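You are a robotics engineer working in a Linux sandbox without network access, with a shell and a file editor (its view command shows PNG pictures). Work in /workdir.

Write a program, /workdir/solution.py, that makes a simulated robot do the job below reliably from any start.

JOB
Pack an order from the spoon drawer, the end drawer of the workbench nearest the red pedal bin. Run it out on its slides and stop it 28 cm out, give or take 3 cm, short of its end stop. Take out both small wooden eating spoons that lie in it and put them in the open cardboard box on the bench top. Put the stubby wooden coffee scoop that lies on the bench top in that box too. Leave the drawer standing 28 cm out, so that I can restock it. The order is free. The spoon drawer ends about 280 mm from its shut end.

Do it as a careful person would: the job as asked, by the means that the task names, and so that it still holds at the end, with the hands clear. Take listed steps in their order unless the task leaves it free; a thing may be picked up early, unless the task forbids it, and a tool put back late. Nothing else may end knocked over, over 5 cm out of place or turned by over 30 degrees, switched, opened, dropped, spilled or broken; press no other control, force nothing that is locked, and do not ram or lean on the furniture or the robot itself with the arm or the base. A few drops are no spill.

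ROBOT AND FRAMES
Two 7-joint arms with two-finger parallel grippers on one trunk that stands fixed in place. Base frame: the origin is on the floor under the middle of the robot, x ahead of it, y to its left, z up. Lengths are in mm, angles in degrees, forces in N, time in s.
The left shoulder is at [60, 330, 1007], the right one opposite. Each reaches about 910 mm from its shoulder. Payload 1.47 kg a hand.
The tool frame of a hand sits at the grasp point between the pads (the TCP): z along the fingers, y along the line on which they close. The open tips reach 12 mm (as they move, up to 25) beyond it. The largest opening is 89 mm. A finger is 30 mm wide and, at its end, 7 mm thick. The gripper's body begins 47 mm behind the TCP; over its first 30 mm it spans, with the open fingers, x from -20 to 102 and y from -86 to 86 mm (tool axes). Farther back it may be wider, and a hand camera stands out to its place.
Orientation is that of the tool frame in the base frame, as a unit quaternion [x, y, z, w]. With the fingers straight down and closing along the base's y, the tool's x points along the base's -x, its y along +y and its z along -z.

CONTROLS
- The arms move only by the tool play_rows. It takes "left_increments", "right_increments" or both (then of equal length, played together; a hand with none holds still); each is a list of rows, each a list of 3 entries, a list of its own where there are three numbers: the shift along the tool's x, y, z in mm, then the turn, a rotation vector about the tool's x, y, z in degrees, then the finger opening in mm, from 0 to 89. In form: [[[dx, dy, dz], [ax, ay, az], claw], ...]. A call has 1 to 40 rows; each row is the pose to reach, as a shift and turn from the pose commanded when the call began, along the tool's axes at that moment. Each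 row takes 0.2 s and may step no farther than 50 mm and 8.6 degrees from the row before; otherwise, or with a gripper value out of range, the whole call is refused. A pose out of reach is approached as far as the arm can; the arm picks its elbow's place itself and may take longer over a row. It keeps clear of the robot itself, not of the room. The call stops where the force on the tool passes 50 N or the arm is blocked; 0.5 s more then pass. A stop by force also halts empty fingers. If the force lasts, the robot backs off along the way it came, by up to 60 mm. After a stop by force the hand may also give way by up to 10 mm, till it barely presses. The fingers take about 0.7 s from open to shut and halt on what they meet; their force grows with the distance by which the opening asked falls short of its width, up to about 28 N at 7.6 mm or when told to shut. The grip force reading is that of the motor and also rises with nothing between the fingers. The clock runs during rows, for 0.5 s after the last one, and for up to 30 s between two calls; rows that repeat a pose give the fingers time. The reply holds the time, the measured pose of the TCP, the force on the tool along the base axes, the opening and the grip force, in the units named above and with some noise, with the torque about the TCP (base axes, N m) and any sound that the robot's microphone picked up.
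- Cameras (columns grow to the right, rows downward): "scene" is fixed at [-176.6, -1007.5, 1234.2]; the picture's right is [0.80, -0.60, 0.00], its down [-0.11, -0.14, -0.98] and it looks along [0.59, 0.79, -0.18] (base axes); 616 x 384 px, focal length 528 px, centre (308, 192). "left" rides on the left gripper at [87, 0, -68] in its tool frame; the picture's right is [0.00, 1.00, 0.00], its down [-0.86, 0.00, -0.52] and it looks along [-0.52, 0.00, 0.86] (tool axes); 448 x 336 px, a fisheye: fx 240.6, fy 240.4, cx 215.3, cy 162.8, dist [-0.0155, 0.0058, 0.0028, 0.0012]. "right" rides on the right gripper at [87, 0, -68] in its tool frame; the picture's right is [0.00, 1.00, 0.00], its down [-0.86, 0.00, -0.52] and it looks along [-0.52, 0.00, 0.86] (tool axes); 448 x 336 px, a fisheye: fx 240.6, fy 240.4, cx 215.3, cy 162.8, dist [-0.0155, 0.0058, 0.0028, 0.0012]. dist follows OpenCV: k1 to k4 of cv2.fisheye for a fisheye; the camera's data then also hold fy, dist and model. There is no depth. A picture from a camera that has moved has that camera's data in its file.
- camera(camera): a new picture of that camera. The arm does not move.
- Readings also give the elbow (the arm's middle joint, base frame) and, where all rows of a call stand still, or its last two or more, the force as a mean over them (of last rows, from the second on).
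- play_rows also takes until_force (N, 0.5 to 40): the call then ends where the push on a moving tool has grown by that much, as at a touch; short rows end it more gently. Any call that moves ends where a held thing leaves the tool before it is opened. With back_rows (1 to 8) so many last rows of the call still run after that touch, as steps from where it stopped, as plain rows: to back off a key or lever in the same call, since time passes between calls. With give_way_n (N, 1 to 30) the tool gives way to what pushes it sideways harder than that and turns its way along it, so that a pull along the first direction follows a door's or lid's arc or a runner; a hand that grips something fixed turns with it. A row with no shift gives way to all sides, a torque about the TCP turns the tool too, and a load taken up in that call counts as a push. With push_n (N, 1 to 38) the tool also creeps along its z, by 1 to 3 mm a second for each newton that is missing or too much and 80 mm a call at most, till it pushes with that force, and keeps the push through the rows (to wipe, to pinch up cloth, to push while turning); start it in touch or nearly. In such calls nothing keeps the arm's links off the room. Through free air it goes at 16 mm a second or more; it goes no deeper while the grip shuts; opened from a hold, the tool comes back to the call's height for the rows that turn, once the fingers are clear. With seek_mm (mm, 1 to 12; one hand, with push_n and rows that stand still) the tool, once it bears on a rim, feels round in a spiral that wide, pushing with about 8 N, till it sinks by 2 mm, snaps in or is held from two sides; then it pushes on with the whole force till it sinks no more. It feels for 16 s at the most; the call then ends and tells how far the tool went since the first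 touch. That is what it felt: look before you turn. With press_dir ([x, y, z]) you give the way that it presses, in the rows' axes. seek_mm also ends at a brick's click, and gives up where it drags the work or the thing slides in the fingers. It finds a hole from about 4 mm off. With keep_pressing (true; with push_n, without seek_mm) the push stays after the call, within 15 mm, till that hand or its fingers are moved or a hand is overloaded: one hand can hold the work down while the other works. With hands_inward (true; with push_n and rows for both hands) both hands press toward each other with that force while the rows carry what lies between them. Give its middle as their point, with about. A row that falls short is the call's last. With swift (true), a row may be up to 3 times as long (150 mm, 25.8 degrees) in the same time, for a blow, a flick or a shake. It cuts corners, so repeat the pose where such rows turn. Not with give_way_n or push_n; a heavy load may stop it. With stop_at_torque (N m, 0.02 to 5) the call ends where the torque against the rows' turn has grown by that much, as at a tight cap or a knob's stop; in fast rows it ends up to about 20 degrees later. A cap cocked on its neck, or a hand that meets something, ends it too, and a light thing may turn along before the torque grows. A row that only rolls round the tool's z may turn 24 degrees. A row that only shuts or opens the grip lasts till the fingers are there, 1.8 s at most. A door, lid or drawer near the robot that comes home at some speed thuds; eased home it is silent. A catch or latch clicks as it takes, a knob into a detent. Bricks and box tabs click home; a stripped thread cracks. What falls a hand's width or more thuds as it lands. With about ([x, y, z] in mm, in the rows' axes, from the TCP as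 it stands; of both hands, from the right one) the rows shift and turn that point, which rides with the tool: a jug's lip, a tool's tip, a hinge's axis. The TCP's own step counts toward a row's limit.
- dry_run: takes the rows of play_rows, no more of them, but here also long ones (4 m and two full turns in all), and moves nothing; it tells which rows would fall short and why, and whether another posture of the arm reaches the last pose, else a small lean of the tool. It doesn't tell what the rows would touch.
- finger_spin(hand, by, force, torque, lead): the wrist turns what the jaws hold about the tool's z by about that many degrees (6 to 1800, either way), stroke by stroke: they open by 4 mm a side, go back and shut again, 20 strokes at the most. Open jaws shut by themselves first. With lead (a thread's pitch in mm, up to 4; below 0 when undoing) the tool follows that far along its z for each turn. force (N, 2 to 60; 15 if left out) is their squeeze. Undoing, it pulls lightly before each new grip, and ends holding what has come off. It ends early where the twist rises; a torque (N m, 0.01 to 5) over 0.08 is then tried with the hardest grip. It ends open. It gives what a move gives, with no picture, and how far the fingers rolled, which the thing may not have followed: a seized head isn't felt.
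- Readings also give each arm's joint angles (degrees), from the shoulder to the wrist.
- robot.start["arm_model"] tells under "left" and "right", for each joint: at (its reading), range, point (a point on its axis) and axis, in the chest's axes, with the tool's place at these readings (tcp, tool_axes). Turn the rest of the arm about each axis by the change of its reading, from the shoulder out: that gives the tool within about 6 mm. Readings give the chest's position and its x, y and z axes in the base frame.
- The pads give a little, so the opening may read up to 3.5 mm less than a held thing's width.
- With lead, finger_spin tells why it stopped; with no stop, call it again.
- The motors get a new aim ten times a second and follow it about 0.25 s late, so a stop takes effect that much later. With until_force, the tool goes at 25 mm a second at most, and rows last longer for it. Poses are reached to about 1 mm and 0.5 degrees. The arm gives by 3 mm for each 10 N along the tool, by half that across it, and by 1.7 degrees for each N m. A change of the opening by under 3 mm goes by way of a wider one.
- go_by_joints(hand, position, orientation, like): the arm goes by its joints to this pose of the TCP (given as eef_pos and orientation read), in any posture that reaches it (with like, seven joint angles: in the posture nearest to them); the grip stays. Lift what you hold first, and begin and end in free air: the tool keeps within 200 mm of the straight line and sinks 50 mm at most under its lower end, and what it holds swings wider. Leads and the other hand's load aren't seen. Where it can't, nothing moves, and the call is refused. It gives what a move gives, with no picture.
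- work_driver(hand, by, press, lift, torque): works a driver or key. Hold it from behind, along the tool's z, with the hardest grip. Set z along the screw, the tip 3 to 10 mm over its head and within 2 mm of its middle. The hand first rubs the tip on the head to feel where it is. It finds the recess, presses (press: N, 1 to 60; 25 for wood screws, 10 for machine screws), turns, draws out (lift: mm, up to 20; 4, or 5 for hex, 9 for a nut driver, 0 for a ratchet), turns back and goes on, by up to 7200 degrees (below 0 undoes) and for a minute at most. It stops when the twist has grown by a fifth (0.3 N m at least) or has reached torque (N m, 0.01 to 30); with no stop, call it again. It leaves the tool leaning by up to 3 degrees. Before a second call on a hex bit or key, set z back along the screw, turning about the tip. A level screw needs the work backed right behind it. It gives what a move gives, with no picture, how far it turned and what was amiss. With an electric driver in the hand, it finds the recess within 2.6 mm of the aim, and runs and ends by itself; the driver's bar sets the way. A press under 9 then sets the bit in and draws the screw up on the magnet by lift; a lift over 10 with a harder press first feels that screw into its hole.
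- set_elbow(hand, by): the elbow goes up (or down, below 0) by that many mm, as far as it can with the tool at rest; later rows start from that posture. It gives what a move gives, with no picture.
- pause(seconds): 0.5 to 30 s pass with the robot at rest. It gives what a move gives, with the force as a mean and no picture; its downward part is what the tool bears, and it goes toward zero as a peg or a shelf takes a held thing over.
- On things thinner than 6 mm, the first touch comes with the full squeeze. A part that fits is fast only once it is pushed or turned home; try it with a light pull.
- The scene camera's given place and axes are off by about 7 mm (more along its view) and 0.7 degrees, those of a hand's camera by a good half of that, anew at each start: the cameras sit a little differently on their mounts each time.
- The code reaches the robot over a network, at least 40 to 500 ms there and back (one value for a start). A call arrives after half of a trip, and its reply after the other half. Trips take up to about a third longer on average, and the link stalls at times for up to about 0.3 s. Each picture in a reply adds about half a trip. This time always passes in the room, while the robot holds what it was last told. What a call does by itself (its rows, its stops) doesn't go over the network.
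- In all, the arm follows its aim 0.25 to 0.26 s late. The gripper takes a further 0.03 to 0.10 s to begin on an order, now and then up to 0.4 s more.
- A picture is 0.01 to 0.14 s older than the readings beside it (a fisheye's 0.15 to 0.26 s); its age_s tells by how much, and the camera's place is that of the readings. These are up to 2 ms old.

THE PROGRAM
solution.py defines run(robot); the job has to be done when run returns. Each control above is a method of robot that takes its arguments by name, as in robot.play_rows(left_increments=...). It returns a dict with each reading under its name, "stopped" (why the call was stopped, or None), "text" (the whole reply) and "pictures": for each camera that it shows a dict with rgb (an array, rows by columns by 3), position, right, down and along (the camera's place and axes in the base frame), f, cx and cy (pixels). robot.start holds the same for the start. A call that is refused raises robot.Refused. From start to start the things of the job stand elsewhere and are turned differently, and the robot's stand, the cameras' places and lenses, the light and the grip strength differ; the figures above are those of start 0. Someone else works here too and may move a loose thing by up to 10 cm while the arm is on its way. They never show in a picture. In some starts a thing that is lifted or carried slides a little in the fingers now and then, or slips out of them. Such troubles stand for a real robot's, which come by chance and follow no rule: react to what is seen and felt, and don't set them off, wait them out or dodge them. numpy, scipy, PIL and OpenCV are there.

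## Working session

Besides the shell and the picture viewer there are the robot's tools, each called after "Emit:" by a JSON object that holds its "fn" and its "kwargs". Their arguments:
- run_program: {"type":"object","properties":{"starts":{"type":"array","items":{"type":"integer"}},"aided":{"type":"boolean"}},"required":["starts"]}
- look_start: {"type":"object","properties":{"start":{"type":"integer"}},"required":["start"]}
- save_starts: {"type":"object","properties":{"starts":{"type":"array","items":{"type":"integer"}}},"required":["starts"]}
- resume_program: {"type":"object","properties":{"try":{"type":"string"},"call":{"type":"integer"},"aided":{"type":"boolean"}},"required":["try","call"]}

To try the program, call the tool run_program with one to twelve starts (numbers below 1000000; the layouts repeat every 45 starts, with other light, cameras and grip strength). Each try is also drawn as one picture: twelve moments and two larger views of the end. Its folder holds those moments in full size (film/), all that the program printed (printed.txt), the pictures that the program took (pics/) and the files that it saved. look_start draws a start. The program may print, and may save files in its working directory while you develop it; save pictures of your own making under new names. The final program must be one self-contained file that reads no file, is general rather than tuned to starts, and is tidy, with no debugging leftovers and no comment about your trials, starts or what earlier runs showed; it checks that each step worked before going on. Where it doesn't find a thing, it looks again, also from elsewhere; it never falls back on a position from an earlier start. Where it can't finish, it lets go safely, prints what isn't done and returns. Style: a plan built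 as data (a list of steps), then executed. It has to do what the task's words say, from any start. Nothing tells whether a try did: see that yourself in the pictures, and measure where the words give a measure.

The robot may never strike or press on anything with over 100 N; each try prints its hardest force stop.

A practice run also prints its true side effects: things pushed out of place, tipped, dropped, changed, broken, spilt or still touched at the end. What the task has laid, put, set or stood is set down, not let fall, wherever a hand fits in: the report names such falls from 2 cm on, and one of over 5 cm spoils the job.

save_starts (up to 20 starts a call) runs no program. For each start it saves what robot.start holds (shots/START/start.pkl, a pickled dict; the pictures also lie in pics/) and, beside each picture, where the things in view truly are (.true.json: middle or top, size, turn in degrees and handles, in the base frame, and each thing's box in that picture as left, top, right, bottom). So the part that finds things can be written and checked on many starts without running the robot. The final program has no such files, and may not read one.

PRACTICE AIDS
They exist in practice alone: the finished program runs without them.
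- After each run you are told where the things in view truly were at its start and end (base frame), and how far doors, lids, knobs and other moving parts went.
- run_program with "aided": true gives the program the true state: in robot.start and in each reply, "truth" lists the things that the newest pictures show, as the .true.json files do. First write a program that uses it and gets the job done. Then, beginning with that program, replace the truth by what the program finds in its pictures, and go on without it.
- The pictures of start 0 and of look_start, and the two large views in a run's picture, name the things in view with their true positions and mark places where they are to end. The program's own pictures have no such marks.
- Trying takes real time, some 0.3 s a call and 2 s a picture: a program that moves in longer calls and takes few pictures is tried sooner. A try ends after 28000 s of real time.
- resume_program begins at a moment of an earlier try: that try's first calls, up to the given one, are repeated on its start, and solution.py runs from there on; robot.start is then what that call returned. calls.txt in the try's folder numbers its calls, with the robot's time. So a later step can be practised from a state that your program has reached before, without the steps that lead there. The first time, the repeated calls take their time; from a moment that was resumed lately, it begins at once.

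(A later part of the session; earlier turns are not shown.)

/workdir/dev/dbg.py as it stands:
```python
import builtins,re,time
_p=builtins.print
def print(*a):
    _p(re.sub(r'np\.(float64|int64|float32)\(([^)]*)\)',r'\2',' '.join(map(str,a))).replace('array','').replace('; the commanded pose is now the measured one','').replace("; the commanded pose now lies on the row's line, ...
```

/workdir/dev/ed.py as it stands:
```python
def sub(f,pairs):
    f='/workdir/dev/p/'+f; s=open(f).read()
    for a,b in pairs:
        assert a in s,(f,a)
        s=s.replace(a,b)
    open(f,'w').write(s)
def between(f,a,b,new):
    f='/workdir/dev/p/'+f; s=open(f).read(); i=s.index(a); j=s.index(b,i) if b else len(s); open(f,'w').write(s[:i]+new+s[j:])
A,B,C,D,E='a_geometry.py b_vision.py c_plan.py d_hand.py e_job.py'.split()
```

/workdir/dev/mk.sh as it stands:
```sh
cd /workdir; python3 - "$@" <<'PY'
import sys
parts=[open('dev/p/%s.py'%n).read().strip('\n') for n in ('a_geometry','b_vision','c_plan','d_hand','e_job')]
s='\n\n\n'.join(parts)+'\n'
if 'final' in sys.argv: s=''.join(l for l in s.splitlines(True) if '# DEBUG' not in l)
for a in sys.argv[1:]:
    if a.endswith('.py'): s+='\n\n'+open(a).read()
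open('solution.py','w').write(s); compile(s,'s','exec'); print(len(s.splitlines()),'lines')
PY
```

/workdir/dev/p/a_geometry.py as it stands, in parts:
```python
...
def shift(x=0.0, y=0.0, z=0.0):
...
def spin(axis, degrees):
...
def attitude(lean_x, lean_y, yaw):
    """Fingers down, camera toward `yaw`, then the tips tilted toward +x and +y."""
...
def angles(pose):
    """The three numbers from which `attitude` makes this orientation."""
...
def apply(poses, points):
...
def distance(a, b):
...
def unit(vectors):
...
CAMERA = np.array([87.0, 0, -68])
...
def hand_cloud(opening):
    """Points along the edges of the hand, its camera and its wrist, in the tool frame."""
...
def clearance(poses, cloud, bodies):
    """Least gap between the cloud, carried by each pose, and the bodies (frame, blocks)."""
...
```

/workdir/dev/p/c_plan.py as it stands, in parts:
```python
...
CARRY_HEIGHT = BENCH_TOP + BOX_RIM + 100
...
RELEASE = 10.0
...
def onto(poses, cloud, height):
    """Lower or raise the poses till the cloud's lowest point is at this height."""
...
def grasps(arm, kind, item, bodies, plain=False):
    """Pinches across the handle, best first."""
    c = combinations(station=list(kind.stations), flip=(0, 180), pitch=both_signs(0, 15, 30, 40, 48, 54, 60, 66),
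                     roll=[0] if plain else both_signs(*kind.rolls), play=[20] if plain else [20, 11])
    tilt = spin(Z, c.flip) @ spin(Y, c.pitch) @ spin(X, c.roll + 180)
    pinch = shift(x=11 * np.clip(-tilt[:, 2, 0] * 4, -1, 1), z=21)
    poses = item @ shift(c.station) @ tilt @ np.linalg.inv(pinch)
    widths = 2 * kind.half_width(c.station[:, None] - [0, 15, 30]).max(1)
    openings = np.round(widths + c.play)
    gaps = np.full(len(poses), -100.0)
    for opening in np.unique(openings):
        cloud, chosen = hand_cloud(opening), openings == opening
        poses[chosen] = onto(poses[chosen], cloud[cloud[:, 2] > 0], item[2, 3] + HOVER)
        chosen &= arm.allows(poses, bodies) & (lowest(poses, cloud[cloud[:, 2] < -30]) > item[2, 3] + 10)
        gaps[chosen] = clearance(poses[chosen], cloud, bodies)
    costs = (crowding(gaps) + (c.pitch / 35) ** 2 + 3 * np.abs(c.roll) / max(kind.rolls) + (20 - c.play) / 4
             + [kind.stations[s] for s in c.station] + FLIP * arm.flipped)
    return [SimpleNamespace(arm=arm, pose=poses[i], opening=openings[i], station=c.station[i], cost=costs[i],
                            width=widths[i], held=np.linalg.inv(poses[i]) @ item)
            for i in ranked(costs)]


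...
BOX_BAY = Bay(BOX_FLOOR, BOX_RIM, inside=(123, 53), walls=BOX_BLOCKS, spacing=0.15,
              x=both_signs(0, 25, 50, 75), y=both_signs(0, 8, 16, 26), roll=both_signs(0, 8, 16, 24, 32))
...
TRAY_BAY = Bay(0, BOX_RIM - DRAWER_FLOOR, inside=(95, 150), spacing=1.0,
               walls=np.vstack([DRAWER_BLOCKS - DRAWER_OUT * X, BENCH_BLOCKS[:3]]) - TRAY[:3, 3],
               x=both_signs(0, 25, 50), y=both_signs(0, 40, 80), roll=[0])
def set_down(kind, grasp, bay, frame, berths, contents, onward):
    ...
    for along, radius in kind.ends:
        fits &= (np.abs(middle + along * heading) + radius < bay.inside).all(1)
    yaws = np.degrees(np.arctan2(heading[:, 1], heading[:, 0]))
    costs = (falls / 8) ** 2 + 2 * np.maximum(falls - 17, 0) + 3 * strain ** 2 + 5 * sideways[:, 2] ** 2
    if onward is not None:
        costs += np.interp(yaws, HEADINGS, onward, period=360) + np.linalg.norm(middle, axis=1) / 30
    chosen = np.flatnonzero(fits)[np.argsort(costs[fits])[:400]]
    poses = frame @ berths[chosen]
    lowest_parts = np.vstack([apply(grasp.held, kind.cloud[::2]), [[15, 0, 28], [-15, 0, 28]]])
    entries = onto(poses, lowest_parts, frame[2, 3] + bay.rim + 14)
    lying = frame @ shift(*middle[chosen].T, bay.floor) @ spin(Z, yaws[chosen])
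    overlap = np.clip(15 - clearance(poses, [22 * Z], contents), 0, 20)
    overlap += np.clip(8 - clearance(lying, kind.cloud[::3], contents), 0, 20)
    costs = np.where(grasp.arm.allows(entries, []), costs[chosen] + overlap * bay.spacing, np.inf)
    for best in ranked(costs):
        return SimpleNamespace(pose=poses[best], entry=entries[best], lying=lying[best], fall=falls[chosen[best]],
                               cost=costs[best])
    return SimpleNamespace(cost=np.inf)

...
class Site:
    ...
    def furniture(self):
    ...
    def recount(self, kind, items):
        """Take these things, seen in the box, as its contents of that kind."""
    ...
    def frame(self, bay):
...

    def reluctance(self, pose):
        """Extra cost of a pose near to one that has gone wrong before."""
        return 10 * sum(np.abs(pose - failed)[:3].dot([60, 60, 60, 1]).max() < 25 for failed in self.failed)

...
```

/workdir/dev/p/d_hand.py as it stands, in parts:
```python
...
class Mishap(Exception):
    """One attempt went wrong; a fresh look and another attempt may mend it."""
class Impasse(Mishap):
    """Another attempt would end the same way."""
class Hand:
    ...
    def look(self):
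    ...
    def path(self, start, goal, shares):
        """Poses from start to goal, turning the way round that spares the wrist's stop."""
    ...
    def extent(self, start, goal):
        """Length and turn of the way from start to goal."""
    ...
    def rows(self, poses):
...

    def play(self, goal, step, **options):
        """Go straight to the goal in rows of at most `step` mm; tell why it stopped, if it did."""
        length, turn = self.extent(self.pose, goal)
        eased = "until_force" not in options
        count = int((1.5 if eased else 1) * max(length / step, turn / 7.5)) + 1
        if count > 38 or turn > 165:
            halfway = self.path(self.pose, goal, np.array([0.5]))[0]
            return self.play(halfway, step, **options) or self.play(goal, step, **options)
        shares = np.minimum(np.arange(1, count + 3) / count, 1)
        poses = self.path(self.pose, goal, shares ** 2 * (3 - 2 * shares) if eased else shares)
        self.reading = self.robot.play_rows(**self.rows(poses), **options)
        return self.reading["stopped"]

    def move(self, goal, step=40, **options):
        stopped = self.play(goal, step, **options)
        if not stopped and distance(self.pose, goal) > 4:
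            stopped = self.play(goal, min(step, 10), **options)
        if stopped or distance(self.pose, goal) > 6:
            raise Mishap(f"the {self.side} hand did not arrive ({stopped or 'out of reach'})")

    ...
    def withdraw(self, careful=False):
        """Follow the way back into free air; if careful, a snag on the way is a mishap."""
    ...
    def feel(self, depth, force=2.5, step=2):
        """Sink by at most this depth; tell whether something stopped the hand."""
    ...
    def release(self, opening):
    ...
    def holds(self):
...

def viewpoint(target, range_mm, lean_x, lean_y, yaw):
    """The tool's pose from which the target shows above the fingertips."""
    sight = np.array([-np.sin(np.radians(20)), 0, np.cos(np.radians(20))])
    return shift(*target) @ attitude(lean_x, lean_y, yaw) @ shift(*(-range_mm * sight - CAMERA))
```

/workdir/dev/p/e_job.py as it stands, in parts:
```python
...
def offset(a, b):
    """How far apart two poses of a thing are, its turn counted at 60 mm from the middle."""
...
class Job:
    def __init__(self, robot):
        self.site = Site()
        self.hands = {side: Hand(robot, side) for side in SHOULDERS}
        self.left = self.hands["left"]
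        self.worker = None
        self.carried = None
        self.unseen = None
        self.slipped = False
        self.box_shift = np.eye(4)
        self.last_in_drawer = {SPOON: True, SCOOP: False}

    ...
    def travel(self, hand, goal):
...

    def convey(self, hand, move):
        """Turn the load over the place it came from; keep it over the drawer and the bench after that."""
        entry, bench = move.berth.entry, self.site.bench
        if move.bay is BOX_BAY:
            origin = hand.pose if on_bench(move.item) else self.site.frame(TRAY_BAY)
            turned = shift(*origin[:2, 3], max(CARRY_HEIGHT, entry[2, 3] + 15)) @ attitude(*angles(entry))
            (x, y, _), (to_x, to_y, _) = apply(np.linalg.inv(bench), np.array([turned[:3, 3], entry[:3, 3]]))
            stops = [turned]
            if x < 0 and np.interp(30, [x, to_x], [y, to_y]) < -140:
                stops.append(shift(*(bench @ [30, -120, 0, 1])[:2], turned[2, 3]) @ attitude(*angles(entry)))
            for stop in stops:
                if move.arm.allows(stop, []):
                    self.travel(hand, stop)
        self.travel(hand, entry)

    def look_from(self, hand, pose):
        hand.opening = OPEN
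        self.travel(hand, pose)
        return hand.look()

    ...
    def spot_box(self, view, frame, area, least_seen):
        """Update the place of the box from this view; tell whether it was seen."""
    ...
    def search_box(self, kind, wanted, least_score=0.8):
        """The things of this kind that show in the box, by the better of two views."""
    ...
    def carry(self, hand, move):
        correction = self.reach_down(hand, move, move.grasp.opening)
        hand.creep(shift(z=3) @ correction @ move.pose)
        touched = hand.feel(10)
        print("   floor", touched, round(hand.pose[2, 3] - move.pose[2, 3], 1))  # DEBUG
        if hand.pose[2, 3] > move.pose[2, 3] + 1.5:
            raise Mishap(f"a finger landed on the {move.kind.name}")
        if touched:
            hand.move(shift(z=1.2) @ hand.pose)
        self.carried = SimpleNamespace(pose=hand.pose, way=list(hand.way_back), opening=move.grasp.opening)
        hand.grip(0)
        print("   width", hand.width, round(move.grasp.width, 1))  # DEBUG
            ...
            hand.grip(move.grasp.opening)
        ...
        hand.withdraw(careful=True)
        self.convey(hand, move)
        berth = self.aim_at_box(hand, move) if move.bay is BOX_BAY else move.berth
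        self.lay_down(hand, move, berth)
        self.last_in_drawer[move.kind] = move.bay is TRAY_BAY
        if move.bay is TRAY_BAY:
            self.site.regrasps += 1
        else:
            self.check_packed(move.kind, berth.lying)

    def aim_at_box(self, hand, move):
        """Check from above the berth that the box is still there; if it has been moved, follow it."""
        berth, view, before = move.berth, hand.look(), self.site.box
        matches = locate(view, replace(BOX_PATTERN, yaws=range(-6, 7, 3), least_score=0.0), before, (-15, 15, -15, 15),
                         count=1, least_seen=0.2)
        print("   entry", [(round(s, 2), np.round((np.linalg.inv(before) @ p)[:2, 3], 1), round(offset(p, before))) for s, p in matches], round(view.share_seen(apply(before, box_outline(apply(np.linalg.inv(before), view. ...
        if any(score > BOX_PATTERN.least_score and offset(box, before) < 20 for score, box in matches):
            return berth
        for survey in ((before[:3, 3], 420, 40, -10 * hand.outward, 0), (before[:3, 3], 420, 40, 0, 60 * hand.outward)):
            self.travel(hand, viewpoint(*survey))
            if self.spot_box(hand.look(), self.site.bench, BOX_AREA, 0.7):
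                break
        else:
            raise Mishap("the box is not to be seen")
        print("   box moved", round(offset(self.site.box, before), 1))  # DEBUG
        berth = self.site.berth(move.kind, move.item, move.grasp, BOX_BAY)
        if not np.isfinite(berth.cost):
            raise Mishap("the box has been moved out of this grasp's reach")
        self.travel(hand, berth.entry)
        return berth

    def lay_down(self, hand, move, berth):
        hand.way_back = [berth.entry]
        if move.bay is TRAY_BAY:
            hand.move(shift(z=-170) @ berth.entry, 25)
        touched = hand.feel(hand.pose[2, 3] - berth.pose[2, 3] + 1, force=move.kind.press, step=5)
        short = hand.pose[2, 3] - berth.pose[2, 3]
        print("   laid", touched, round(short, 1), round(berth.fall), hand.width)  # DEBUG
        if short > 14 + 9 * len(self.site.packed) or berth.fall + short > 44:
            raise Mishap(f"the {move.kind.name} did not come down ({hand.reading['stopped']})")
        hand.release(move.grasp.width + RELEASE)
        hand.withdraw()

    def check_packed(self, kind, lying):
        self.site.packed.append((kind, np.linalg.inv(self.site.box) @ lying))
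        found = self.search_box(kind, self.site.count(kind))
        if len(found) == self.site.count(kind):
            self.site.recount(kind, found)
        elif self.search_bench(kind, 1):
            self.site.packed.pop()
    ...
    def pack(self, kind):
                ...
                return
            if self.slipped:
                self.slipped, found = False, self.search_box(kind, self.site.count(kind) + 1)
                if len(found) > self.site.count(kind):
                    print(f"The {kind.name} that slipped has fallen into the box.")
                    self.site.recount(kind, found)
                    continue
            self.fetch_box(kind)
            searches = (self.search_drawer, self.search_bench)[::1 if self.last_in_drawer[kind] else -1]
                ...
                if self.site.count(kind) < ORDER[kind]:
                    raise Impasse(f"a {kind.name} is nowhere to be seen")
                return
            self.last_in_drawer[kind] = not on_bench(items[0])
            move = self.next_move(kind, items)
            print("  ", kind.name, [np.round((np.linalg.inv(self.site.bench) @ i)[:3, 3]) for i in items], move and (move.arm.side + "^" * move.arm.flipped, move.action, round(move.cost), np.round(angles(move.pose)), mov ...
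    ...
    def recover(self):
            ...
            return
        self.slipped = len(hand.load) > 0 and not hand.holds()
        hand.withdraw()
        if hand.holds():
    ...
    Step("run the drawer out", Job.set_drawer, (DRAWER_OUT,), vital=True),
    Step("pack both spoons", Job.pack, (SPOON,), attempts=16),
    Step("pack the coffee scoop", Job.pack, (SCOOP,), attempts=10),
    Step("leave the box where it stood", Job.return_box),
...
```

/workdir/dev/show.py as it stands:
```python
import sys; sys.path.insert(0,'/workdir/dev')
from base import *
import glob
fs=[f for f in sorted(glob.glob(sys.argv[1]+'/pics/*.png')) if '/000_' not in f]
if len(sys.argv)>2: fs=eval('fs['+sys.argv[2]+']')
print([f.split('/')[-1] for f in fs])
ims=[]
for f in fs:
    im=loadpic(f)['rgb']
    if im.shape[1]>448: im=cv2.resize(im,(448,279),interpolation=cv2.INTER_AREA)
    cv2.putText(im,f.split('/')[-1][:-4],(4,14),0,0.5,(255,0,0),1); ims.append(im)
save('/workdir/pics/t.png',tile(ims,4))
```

View /workdir/pics/t.png

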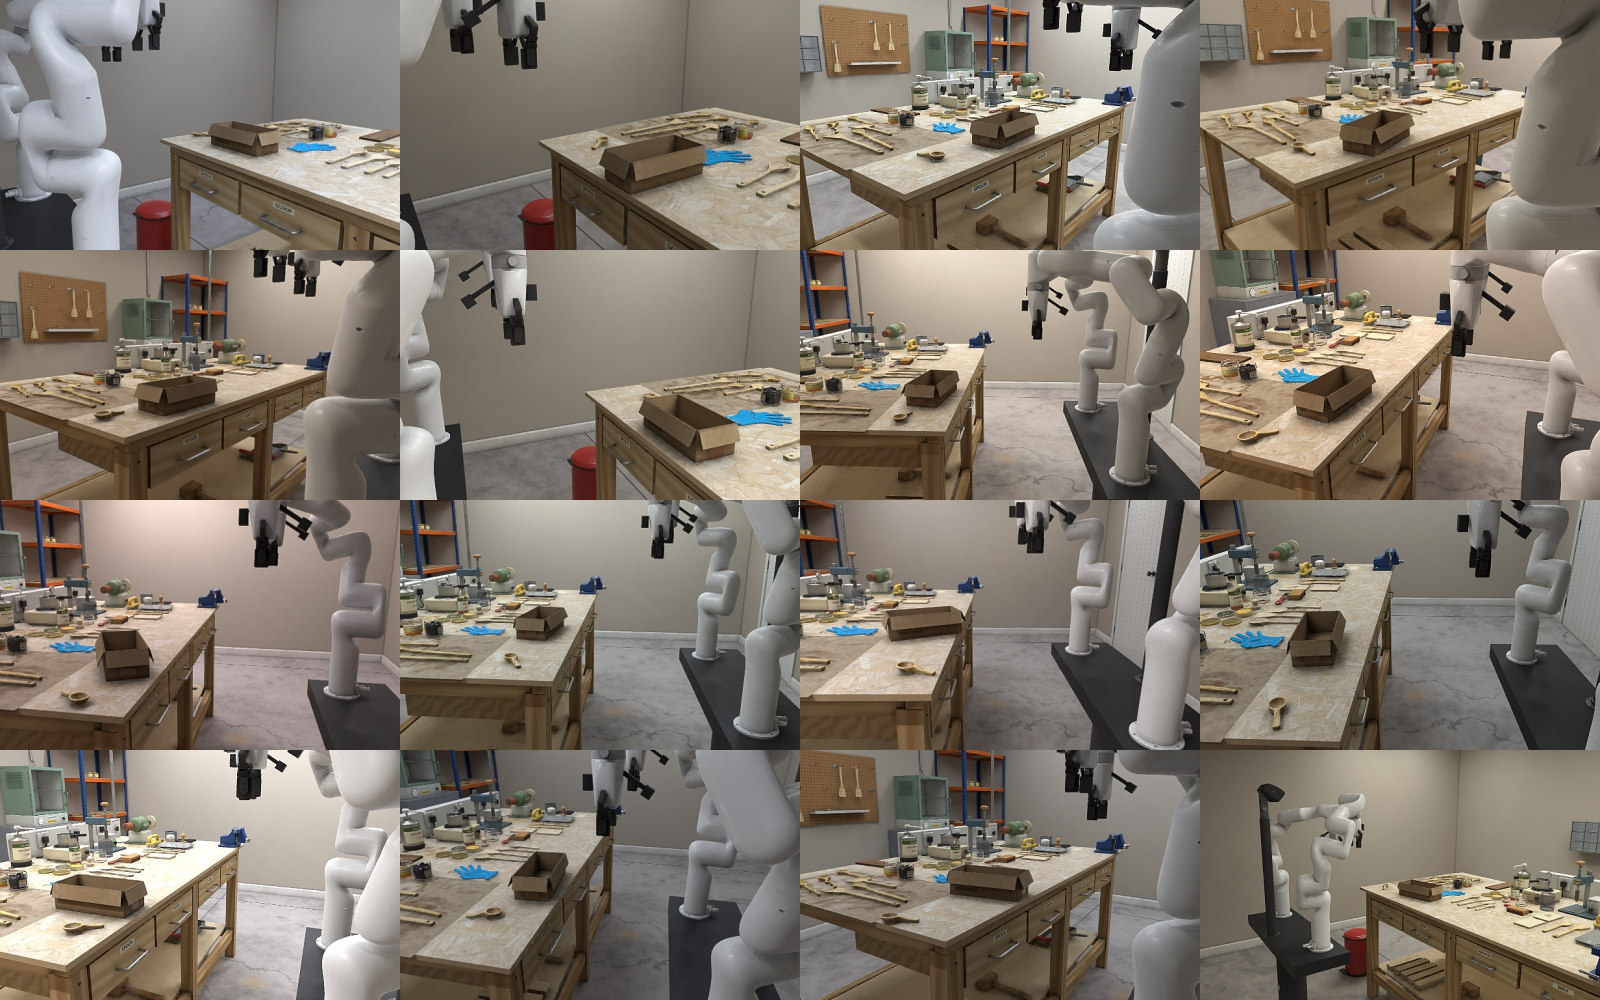

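```bash
cd /workdir; grep -n -B4 -A1 "fingers missed" runs/037_start215/printed.txt | cut -c1-170; ls runs/037_start215/pics | grep png | tr '\n' ' ' | tail -c 700; python3 dev/show.py runs/037_start215 "-27:-15"
```

```text
108- spoon [([-130., -80., -182.])] ('right', 'carry', 34, ([ 2., 16., 62.]), (-25.0, True, 26, ([29., -1., 33.])))
109- close [(0.99, 3.0)]
110- floor True -0.9
111- width 0.0 15.9
112:pack both spoons, attempt 8: the fingers missed the spoon
113- spoon [([-132., -79., -182.])] ('right', 'carry', 15, ([12., 10., 61.]), (-57.0, True, 7, ([ 23., 14., -33.])))
114- close [(0.99, 2.2), (0.99, 2.1)]
115- floor True -0.6
116- width 0.0 16.9
117:pack both spoons, attempt 9: the fingers missed the spoon
118- spoon [([ -70., -66., -182.])] ('right', 'carry', 6, ([ 7., 13., 60.]), (-57.0, True, 8, ([ 23., 14., -33.])))
.png 314_left.png 322_left.png 338_left.png 341_left.png 347_left.png 354_left.png 366_left.png 375_right.png 391_right.png 396_left.png 400_right.png 405_left.png 408_left.png 416_left.png 432_left.png 435_left.png 440_left.png 446_left.png 463_left.png 472_right.png 487_right.png 492_left.png 497_right.png 502_left.png 508_left.png 525_left.png 533_right.png 549_right.png 554_left.png 558_right.png 563_left.png 567_left.png 575_right.png 591_left.png 599_right.png 615_left.png 623_right.png 635_right.png 637_right.png 639_right.png 647_right.png 652_left.png 658_left.png 664_left.png 670_left.png 687_left.png 695_right.png 707_right.png 714_right.png 719_left.png 722_left.png 734_left.png ['525_left.png', '533_right.png', '549_right.png', '554_left.png', '558_right.png', '563_left.png', '567_left.png', '575_right.png', '591_left.png', '599_right.png', '615_left.png', '623_right.png']
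```

View /workdir/pics/t.png

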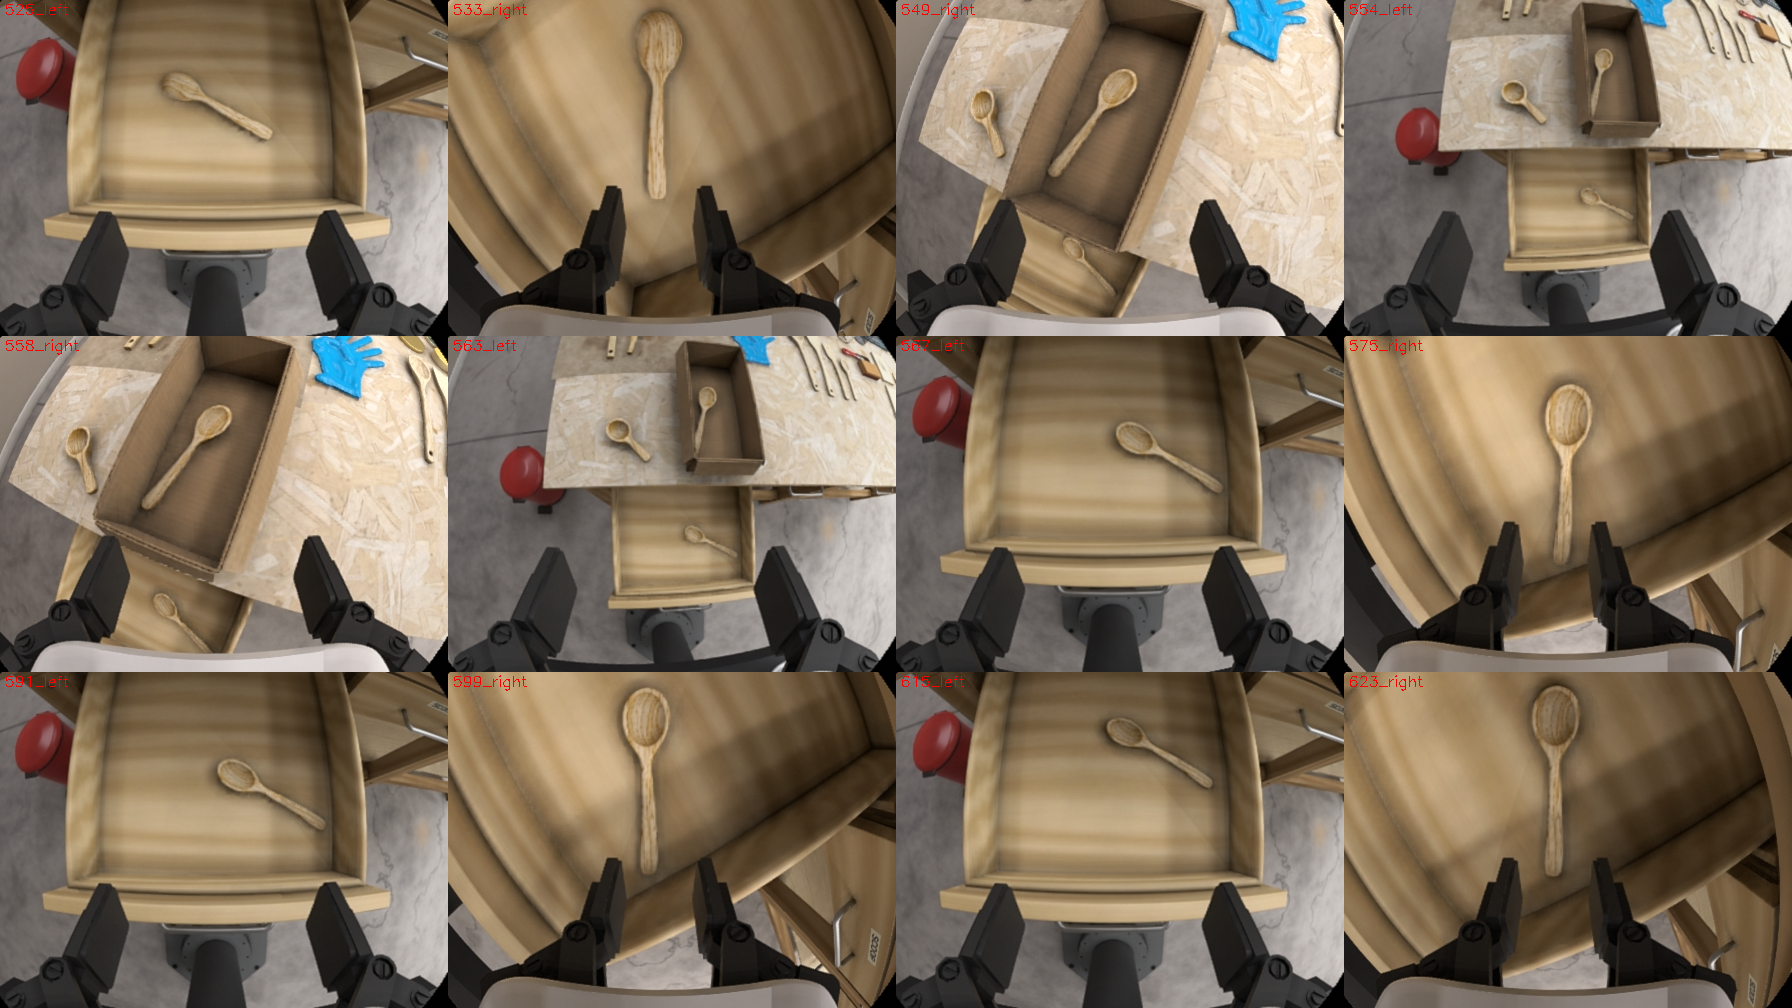

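```bash
cd /workdir; cat > /tmp/roll.py <<'E'
import re,sys,glob,numpy as np
for d in sorted(glob.glob('runs/03[1267]_*')):
    cur=None
    for l in open(d+'/printed.txt'):
        m=re.search(r"(spoon|scoop) \[.*\('(\w+)\^?', 'carry', \S+, \(?\[([^\]]*)\]\)?, \(([-\d.]+), (True|False)",l)
        if m:
            a=np.array(re.findall(r'-?\d+\.?\d*',m[3]),float); y=np.radians(a[2]); cur=(m[1],m[4],round(abs(-a[0]*np.sin(y)+a[1]*np.cos(y))),round(abs(a[0]*np.cos(y)+a[1]*np.sin(y))))
        if l.strip().startswith('floor'): fl=l.split()[1:]
        if l.strip().startswith('width') and cur:
            w,e=map(float,l.split()[1:3])
            if cur[2]>2 or w<4 or abs(w-e)>2: print(d[5:],cur,fl,w,e,'MISS' if w<4 else '')
E
python3 /tmp/roll.py; cat dev/t_f.py
```

```text
031_start79 ('spoon', '-7.0', 1, 39) ['True', '0.7'] 17.6 11.5 
031_start79 ('spoon', '-7.0', 0, 40) ['True', '0.6'] 17.1 11.5 
031_start79 ('spoon', '-57.0', 6, 14) ['True', '-0.6'] 16.7 16.0 
031_start79 ('scoop', '-38', 4, 40) ['True', '0.3'] 18.6 18.5 
031_start80 ('spoon', '-7.0', 4, 61) ['True', '-0.1'] 17.8 11.5 
031_start80 ('spoon', '-7.0', 4, 61) ['True', '-0.1'] 17.7 11.5 
031_start80 ('spoon', '-57.0', 6, 0) ['True', '-1.2'] 16.0 16.0 
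031_start80 ('scoop', '-38', 5, 1) ['True', '-1.5'] 19.3 18.5 
031_start80 ('scoop', '-38', 0, 15) ['True', '-0.5'] 21.2 18.5 
031_start84 ('spoon', '-57.0', 6, 0) ['True', '1.5'] 0.0 16.0 MISS
031_start84 ('spoon', '-45.0', 6, 15) ['True', '-0.9'] 15.0 15.3 
031_start84 ('scoop', '-31', 10, 15) ['True', '-1.0'] 17.6 17.2 
032_start124 ('spoon', '56.5', 5, 40) ['True', '0.5'] 39.8 40.6 
032_start124 ('scoop', '-38', 5, 40) ['True', '0.2'] 19.5 19.1 
032_start125 ('spoon', '-70.0', 5, 40) ['True', '0.5'] 0.0 16.8 MISS
032_start125 ('spoon', '-57.0', 6, 15) ['True', '-0.7'] 15.2 16.9 
032_start125 ('scoop', '-46', 10, 15) ['True', '-0.9'] 0.0 20.0 MISS
032_start125 ('scoop', '-38', 5, 0) ['True', '-1.4'] 20.2 19.1 
032_start129 ('scoop', '-31', 5, 15) ['True', '-1.1'] 18.6 20.0 
036_start133 ('spoon', '56.5', 5, 40) ['True', '0.3'] 40.0 40.6 
036_start169 ('spoon', '56.5', 5, 40) ['True', '0.5'] 40.0 40.6 
036_start169 ('spoon', '56.5', 4, 48) ['True', '0.5'] 40.2 40.6 
036_start169 ('spoon', '-57.0', 6, 0) ['True', '-1.4'] 16.2 16.9 
036_start169 ('scoop', '-38', 4, 41) ['True', '0.4'] 19.5 19.1 
037_start116 ('spoon', '-25.0', 5, 30) ['True', '-0.1'] 14.1 15.9 
037_start116 ('spoon', '56.5', 6, 0) ['True', '-1.7'] 40.0 40.6 
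037_start116 ('scoop', '-46', 7, 54) ['True', '0.2'] 18.7 20.0 
037_start174 ('spoon', '-70.0', 6, 15) ['True', '-0.9'] 0.0 16.8 MISS
037_start174 ('scoop', '-31', 10, 15) ['True', '-1.0'] 17.8 20.0 
037_start174 ('scoop', '-31', 10, 15) ['True', '-0.9'] 18.0 20.0 
037_start214 ('spoon', '-57.0', 6, 16) ['True', '-0.8'] 16.9 16.9 
037_start214 ('scoop', '-38', 5, 40) ['True', '0.5'] 0.1 19.1 MISS
037_start214 ('scoop', '-46', 5, 15) ['True', '-0.8'] 16.7 20.0 
037_start215 ('spoon', '56.5', 5, 30) ['True', '0.1'] 40.0 40.6 
037_start215 ('spoon', '-25.0', 6, 15) ['True', '-0.9'] 0.0 15.9 MISS
037_start215 ('spoon', '-57.0', 6, 15) ['True', '-0.6'] 0.0 16.9 MISS
037_start215 ('scoop', '-38', 5, 0) ['True', '-1.4'] 19.3 19.1 
import sys,time,pickle
src=open('/workdir/solution.py').read(); exec(src)
T=pickle.load(open('/workdir/dev/truth.pkl','rb')); st=pickle.load(open('/workdir/shots/0/start.pkl','rb'))
exec('def world'+open('/workdir/dev/t_q.py').read().split("def world")[1].split('if __name__')[0])
class R:
    start=st; Refused=KeyError
    def dry_run(s,**k): return {'text':''}
    def go_by_joints(s,hand,position,orientation,like):
        r=dict(st); r[hand+'_eef_pos']=position; r[hand+'_orientation']=orientation
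        r[hand+'_joint angles']=[-30,-26,-1,93,0,112,-31] if position[2]==1250 else like; return r
ids=range(int(sys.argv[1]),45,2) if sys.argv[1].isdigit() else eval(sys.argv[1])
if len(sys.argv)<3: _q=print; print=lambda *a: None
else: _q=print
for i in ids:
    bench,drawer,box,spoons,scoop=world(i); job=Job(R()); S=job.site; S.bench=bench; S.box=box; S.out=280; t0=time.time(); txt='%d '%i
    for h in job.hands.values(): h.mount_error=np.zeros(6); h.unwind()
    job.rest=lambda h: h.unwind()
    for kind,items in ((SPOON,spoons),(SCOOP,[scoop])):
        for k in range(12):
            if not items: break
            S.in_drawer=[(kind,p) for p in items if p[2,3]<800]
            g=S.handy_place(kind,[(SCOOP,scoop)]*(kind is SPOON))
            if distance(g,S.box)>1: txt+=' BOX%.0f/%d'%(distance(g,S.box),len(S.rim_grips(g))); S.box=box=g
            for h in job.hands.values(): h.unwind()
            m=job.next_move(kind,items)
            if S.lies_deep(items,m): S.out=302; items=[shift(-22)@p for p in items]; txt+=' PULL'; continue
            if m is None: txt+=' STUCK'+str([loc(bench,p) for p in items]); break
            h=job.hands[m.arm.side]; who=m.arm.side[0]+'^'*m.arm.flipped+'*'*int(distance(h.pose,h.rest)>1)
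            items=[p for p in items if p is not m.item]
            if m.action=='nudge': items.append(m.outcome); txt+=' nudge-%s%.0f/%d'%(who,np.hypot(*angles(m.pose)[:2]),m.height)
            elif m.bay is TRAY_BAY: items.append(m.berth.lying); S.regrasps+=1; txt+=' stage-%s s%.0f'%(who,m.grasp.station)
            else: S.regrasps=0; S.packed.append((kind,np.linalg.inv(box)@m.berth.lying)); txt+=' %s s%.0f c%.0f f%.0f |'%(who,m.grasp.station,m.cost,m.berth.fall)
        else: txt+=' LOOP'
    _q(txt,'t%.0f'%(time.time()-t0))
```

```bash
cd /workdir; rm -rf dev/p_037; cp -r dev/p dev/p_037; cat > /tmp/e.py <<'E'
exec(open('/workdir/dev/ed.py').read())
sub(C,[("3 * np.abs(c.roll) / max(kind.rolls)","5 * np.abs(c.roll) / max(kind.rolls)"),
("""    lowest_parts = np.vstack([apply(grasp.held, kind.cloud[::2]), [[15, 0, 28], [-15, 0, 28]]])
    entries = onto(poses, lowest_parts, frame[2, 3] + bay.rim + 14)
""","""    lowest_parts = np.vstack([apply(grasp.held, kind.cloud[::2]), [[15, 0, 28], [-15, 0, 28], [95, 0, -60]]])
    entries = onto(poses, lowest_parts, frame[2, 3] + bay.rim + 25)
""")])
between(D,"    def play(self, goal, step, **options):","    def move(",'''    def leg(self, start, goal, step, eased=True):
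        """The rows from start to goal, of at most `step` mm each."""
        length, turn = self.extent(start, goal)
        count = int((1.5 if eased else 1) * max(length / step, turn / 7.5)) + 1
        shares = np.arange(1, count + 1) / count
        return self.path(start, goal, shares ** 2 * (3 - 2 * shares) if eased else shares)

    def run_through(self, poses, **options):
        """Play these rows and stand still; tell why the hand stopped early, if it did."""
        self.reading = self.robot.play_rows(**self.rows(np.vstack([poses, poses[[-1, -1]]])), **options)
        return self.reading["stopped"]

    def play(self, goal, step, **options):
        poses = self.leg(self.pose, goal, step, eased="until_force" not in options)
        if len(poses) > 38 or self.extent(self.pose, goal)[1] > 165:
            halfway = self.path(self.pose, goal, np.array([0.5]))[0]
            return self.play(halfway, step, **options) or self.play(goal, step, **options)
        return self.run_through(poses, **options)

''')
between(D,"def viewpoint(",None,'''def viewpoint(target, range_mm, lean_x, lean_y, yaw):
    """The tool's pose from which the target shows above the fingertips."""
    sight = np.array([-np.sin(np.radians(20)), 0, np.cos(np.radians(20))])
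    return shift(*target) @ attitude(lean_x, lean_y, yaw) @ shift(*(-range_mm * sight - CAMERA))


def glance(pose, target, side):
    """The pose tilted on the spot till the target shows beside what the fingers hold."""
    sight = unit(np.array([-0.28, 0.45 * side, 1]))
    for _ in range(4):
        ray = unit(apply(np.linalg.inv(pose), target[None])[0] - CAMERA)
        pose = pose @ spin(np.cross(sight, ray), np.degrees(1))
    return pose
''')
between(E,"    def convey(","    def look_from(","")
sub(E,[("        self.slipped = False\n",""),
("        self.slipped = len(hand.load) > 0 and not hand.holds()\n",""),
("""            if self.slipped:
                self.slipped, found = False, self.search_box(kind, self.site.count(kind) + 1)
                if len(found) > self.site.count(kind):
                    print(f"The {kind.name} that slipped has fallen into the box.")
                    self.site.recount(kind, found)
                    continue
""",""),
("""                    raise Impasse(f"a {kind.name} is nowhere to be seen")
                return
""","""                    raise Impasse(f"a {kind.name} is nowhere to be seen")
                print(f"A {kind.name} that slipped from the fingers has fallen into the box.")
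                return
"""),
("""        if touched:
            hand.move(shift(z=1.2) @ hand.pose)
""","""        if touched and abs(move.pose[2, 1]) < 0.03:
            hand.move(shift(z=1.2) @ hand.pose)
"""),
("""        self.convey(hand, move)
        berth = self.aim_at_box(hand, move) if move.bay is BOX_BAY else move.berth
        self.lay_down(hand, move, berth)
        self.last_in_drawer[move.kind] = move.bay is TRAY_BAY
        if move.bay is TRAY_BAY:
            self.site.regrasps += 1
        else:
            self.check_packed(move.kind, berth.lying)
""","""        if move.bay is TRAY_BAY:
            self.travel(hand, move.berth.entry)
            self.lay_down(hand, move, move.berth)
            self.last_in_drawer[move.kind] = True
            self.site.regrasps += 1
        else:
            berth = self.aim_at_box(hand, move)
            self.travel(hand, self.site.porch(berth.entry))
            self.lay_down(hand, move, berth)
            self.check_packed(move.kind, berth.lying)
"""),
("attempts=16","attempts=30"),("attempts=10","attempts=20"),
])
between(E,"    def aim_at_box(","    def check_packed(",'''    def aim_at_box(self, hand, move):
        """Look at the box once more, from over the drawer; return the berth for where it stands now."""
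        berth, before = move.berth, self.site.box
        porch = self.site.porch(berth.entry)
        lookouts = [glance(shift(z=CARRY_HEIGHT + 80 - porch[2, 3]) @ porch, before[:3, 3] + 45 * Z, side) for side in (1, -1)]
        for lookout in sorted(lookouts, key=lambda pose: hand.extent(pose, porch)[1]):
            self.travel(hand, lookout)
            if self.spot_box(hand.look(), before, (-130, 130, -130, 130), 0.75):
                break
        else:
            raise Mishap("the box is not to be seen")
        print("   box moved", round(offset(self.site.box, before), 1), np.round(angles(hand.pose)), np.round(self.site.box[:2, 3], 1))  # DEBUG
        if offset(self.site.box, before) < 25:
            moved = self.site.box @ np.linalg.inv(before)
            return SimpleNamespace(entry=moved @ berth.entry, pose=moved @ berth.pose, lying=moved @ berth.lying, fall=berth.fall)
        berth = self.site.berth(move.kind, move.item, move.grasp, BOX_BAY)
        if not np.isfinite(berth.cost):
            raise Mishap("the box has been moved out of this grasp's reach")
        return berth

    def lay_down(self, hand, move, berth):
        """Go in and down without lingering, as far as the hand is well clear; feel the rest of the way."""
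        piled = len(self.site.packed if move.bay is BOX_BAY else self.site.in_drawer)
        drop = shift(z=-np.arange(0, distance(berth.entry, berth.pose) - 22 - 5 * piled, 3)) @ berth.entry
        clear = np.minimum.accumulate(clearance(drop, hand_cloud(hand.width), self.site.furniture())) > 11
        low = drop[max(clear.sum() - 1, 0)]
        print("   dip", round(distance(berth.entry, low)), round(distance(low, berth.pose)))  # DEBUG
        hand.way_back = [berth.entry]
        if hand.run_through(np.vstack([hand.leg(hand.pose, berth.entry, 45), hand.leg(berth.entry, low, 35)])):
            raise Mishap(hand.reading["stopped"])
        touched = hand.feel(hand.pose[2, 3] - berth.pose[2, 3] + 1, force=move.kind.press, step=5)
        short = hand.pose[2, 3] - berth.pose[2, 3]
        print("   laid", touched, round(short, 1), round(berth.fall), hand.width)  # DEBUG
        if short > 14 + 9 * piled or berth.fall + short > 44:
            raise Mishap(f"the {move.kind.name} did not come down ({hand.reading['stopped']})")
        hand.release(move.grasp.width + RELEASE)
        hand.withdraw()

''')
sub(C,[("""    def reluctance(self, pose):""",'''    def porch(self, entry):
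        """The pose over the open drawer from which a straight, level move leads to the entry."""
        aside = np.clip((np.linalg.inv(self.bench) @ entry)[1, 3], -60, 60)
        return shift(*((self.frame(TRAY_BAY) @ shift(10, aside)) - entry)[:2, 3]) @ entry

    def reluctance(self, pose):''')])
E
python3 /tmp/e.py; sh dev/mk.sh dev/dbg.py dev/log.py; sed -n 1,30p dev/t_q.py
```

```text
1645 lines
import sys,time; sys.path.insert(0,'/workdir/dev')
exec(open('/workdir/dev/p/a_geometry.py').read()+open('/workdir/dev/p/c_plan.py').read())
import pickle
T=pickle.load(open('/workdir/dev/truth.pkl','rb'))
def world(i,out=280):
    t=T[i]; bench=shift(t['hd'][0]+5,t['hd'][1],880); drawer=bench@shift(-out)
    P=lambda t,z: shift(t['centre'][0],t['centre'][1],z)@spin(Z,t['yaw'])
    box=P(t['box'],880)@shift(-2,2.75)
    return bench,drawer,box,[shift(t['now']-out)@P(s,698) for s in t['spoons']],P(t['scoop'],880)
def loc(bench,item):
    l=np.linalg.inv(bench)@item; return '(%.0f %.0f %.0f)'%(l[0,3],l[1,3],np.degrees(np.arctan2(l[1,0],l[0,0])))
if __name__=='__main__':
  t0=time.time(); print(len(BOX_BAY.choices),len(BOX_BAY.lowest_poses(30.)),time.time()-t0)
  for i in range(int(sys.argv[1]),45,int(sys.argv[2])):
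    bench,drawer,box,spoons,scoop=world(i); B={}; txt='%d box %.0f %.0f %.0f |'%(i,box[0,3],box[1,3],np.degrees(np.arctan2(box[1,0],box[0,0]))%180); t0=time.time()
    for kind,item in [(SPOON,s) for s in spoons]+[(SCOOP,scoop)]:
        bodies=[(bench,BENCH_BLOCKS),(drawer,DRAWER_BLOCKS),(box,BOX_BLOCKS)] if kind is SPOON else [(box,BOX_BLOCKS)]
        best=None; anyg=0
        for side in ('left','right'):
            for g in grasps(side,kind,item,bodies):
                anyg=1
                if best and g.cost+1>best[0]: break
                key=(side,10*np.ceil((g.width+RELEASE)/10))
                if key not in B: B[key]=BOX_BAY.berths(side,box,key[1])
                if not len(B[key]): continue
                s=set_down(kind,g,BOX_BAY,box,B[key],[]); k=s.costs.argmin(); tot=g.cost+s.costs[k]
                if np.isfinite(tot) and (not best or tot<best[0]): best=(tot,side[0],s.falls[k],g.station)
        txt+=' %s c%.0f f%.0f s%.0f |'%(best[1],best[0],best[2],best[3]) if best else (' STAGE |' if anyg else ' NOGRASP |')
    print(txt,'t%.0f'%(time.time()-t0),flush=True)
```

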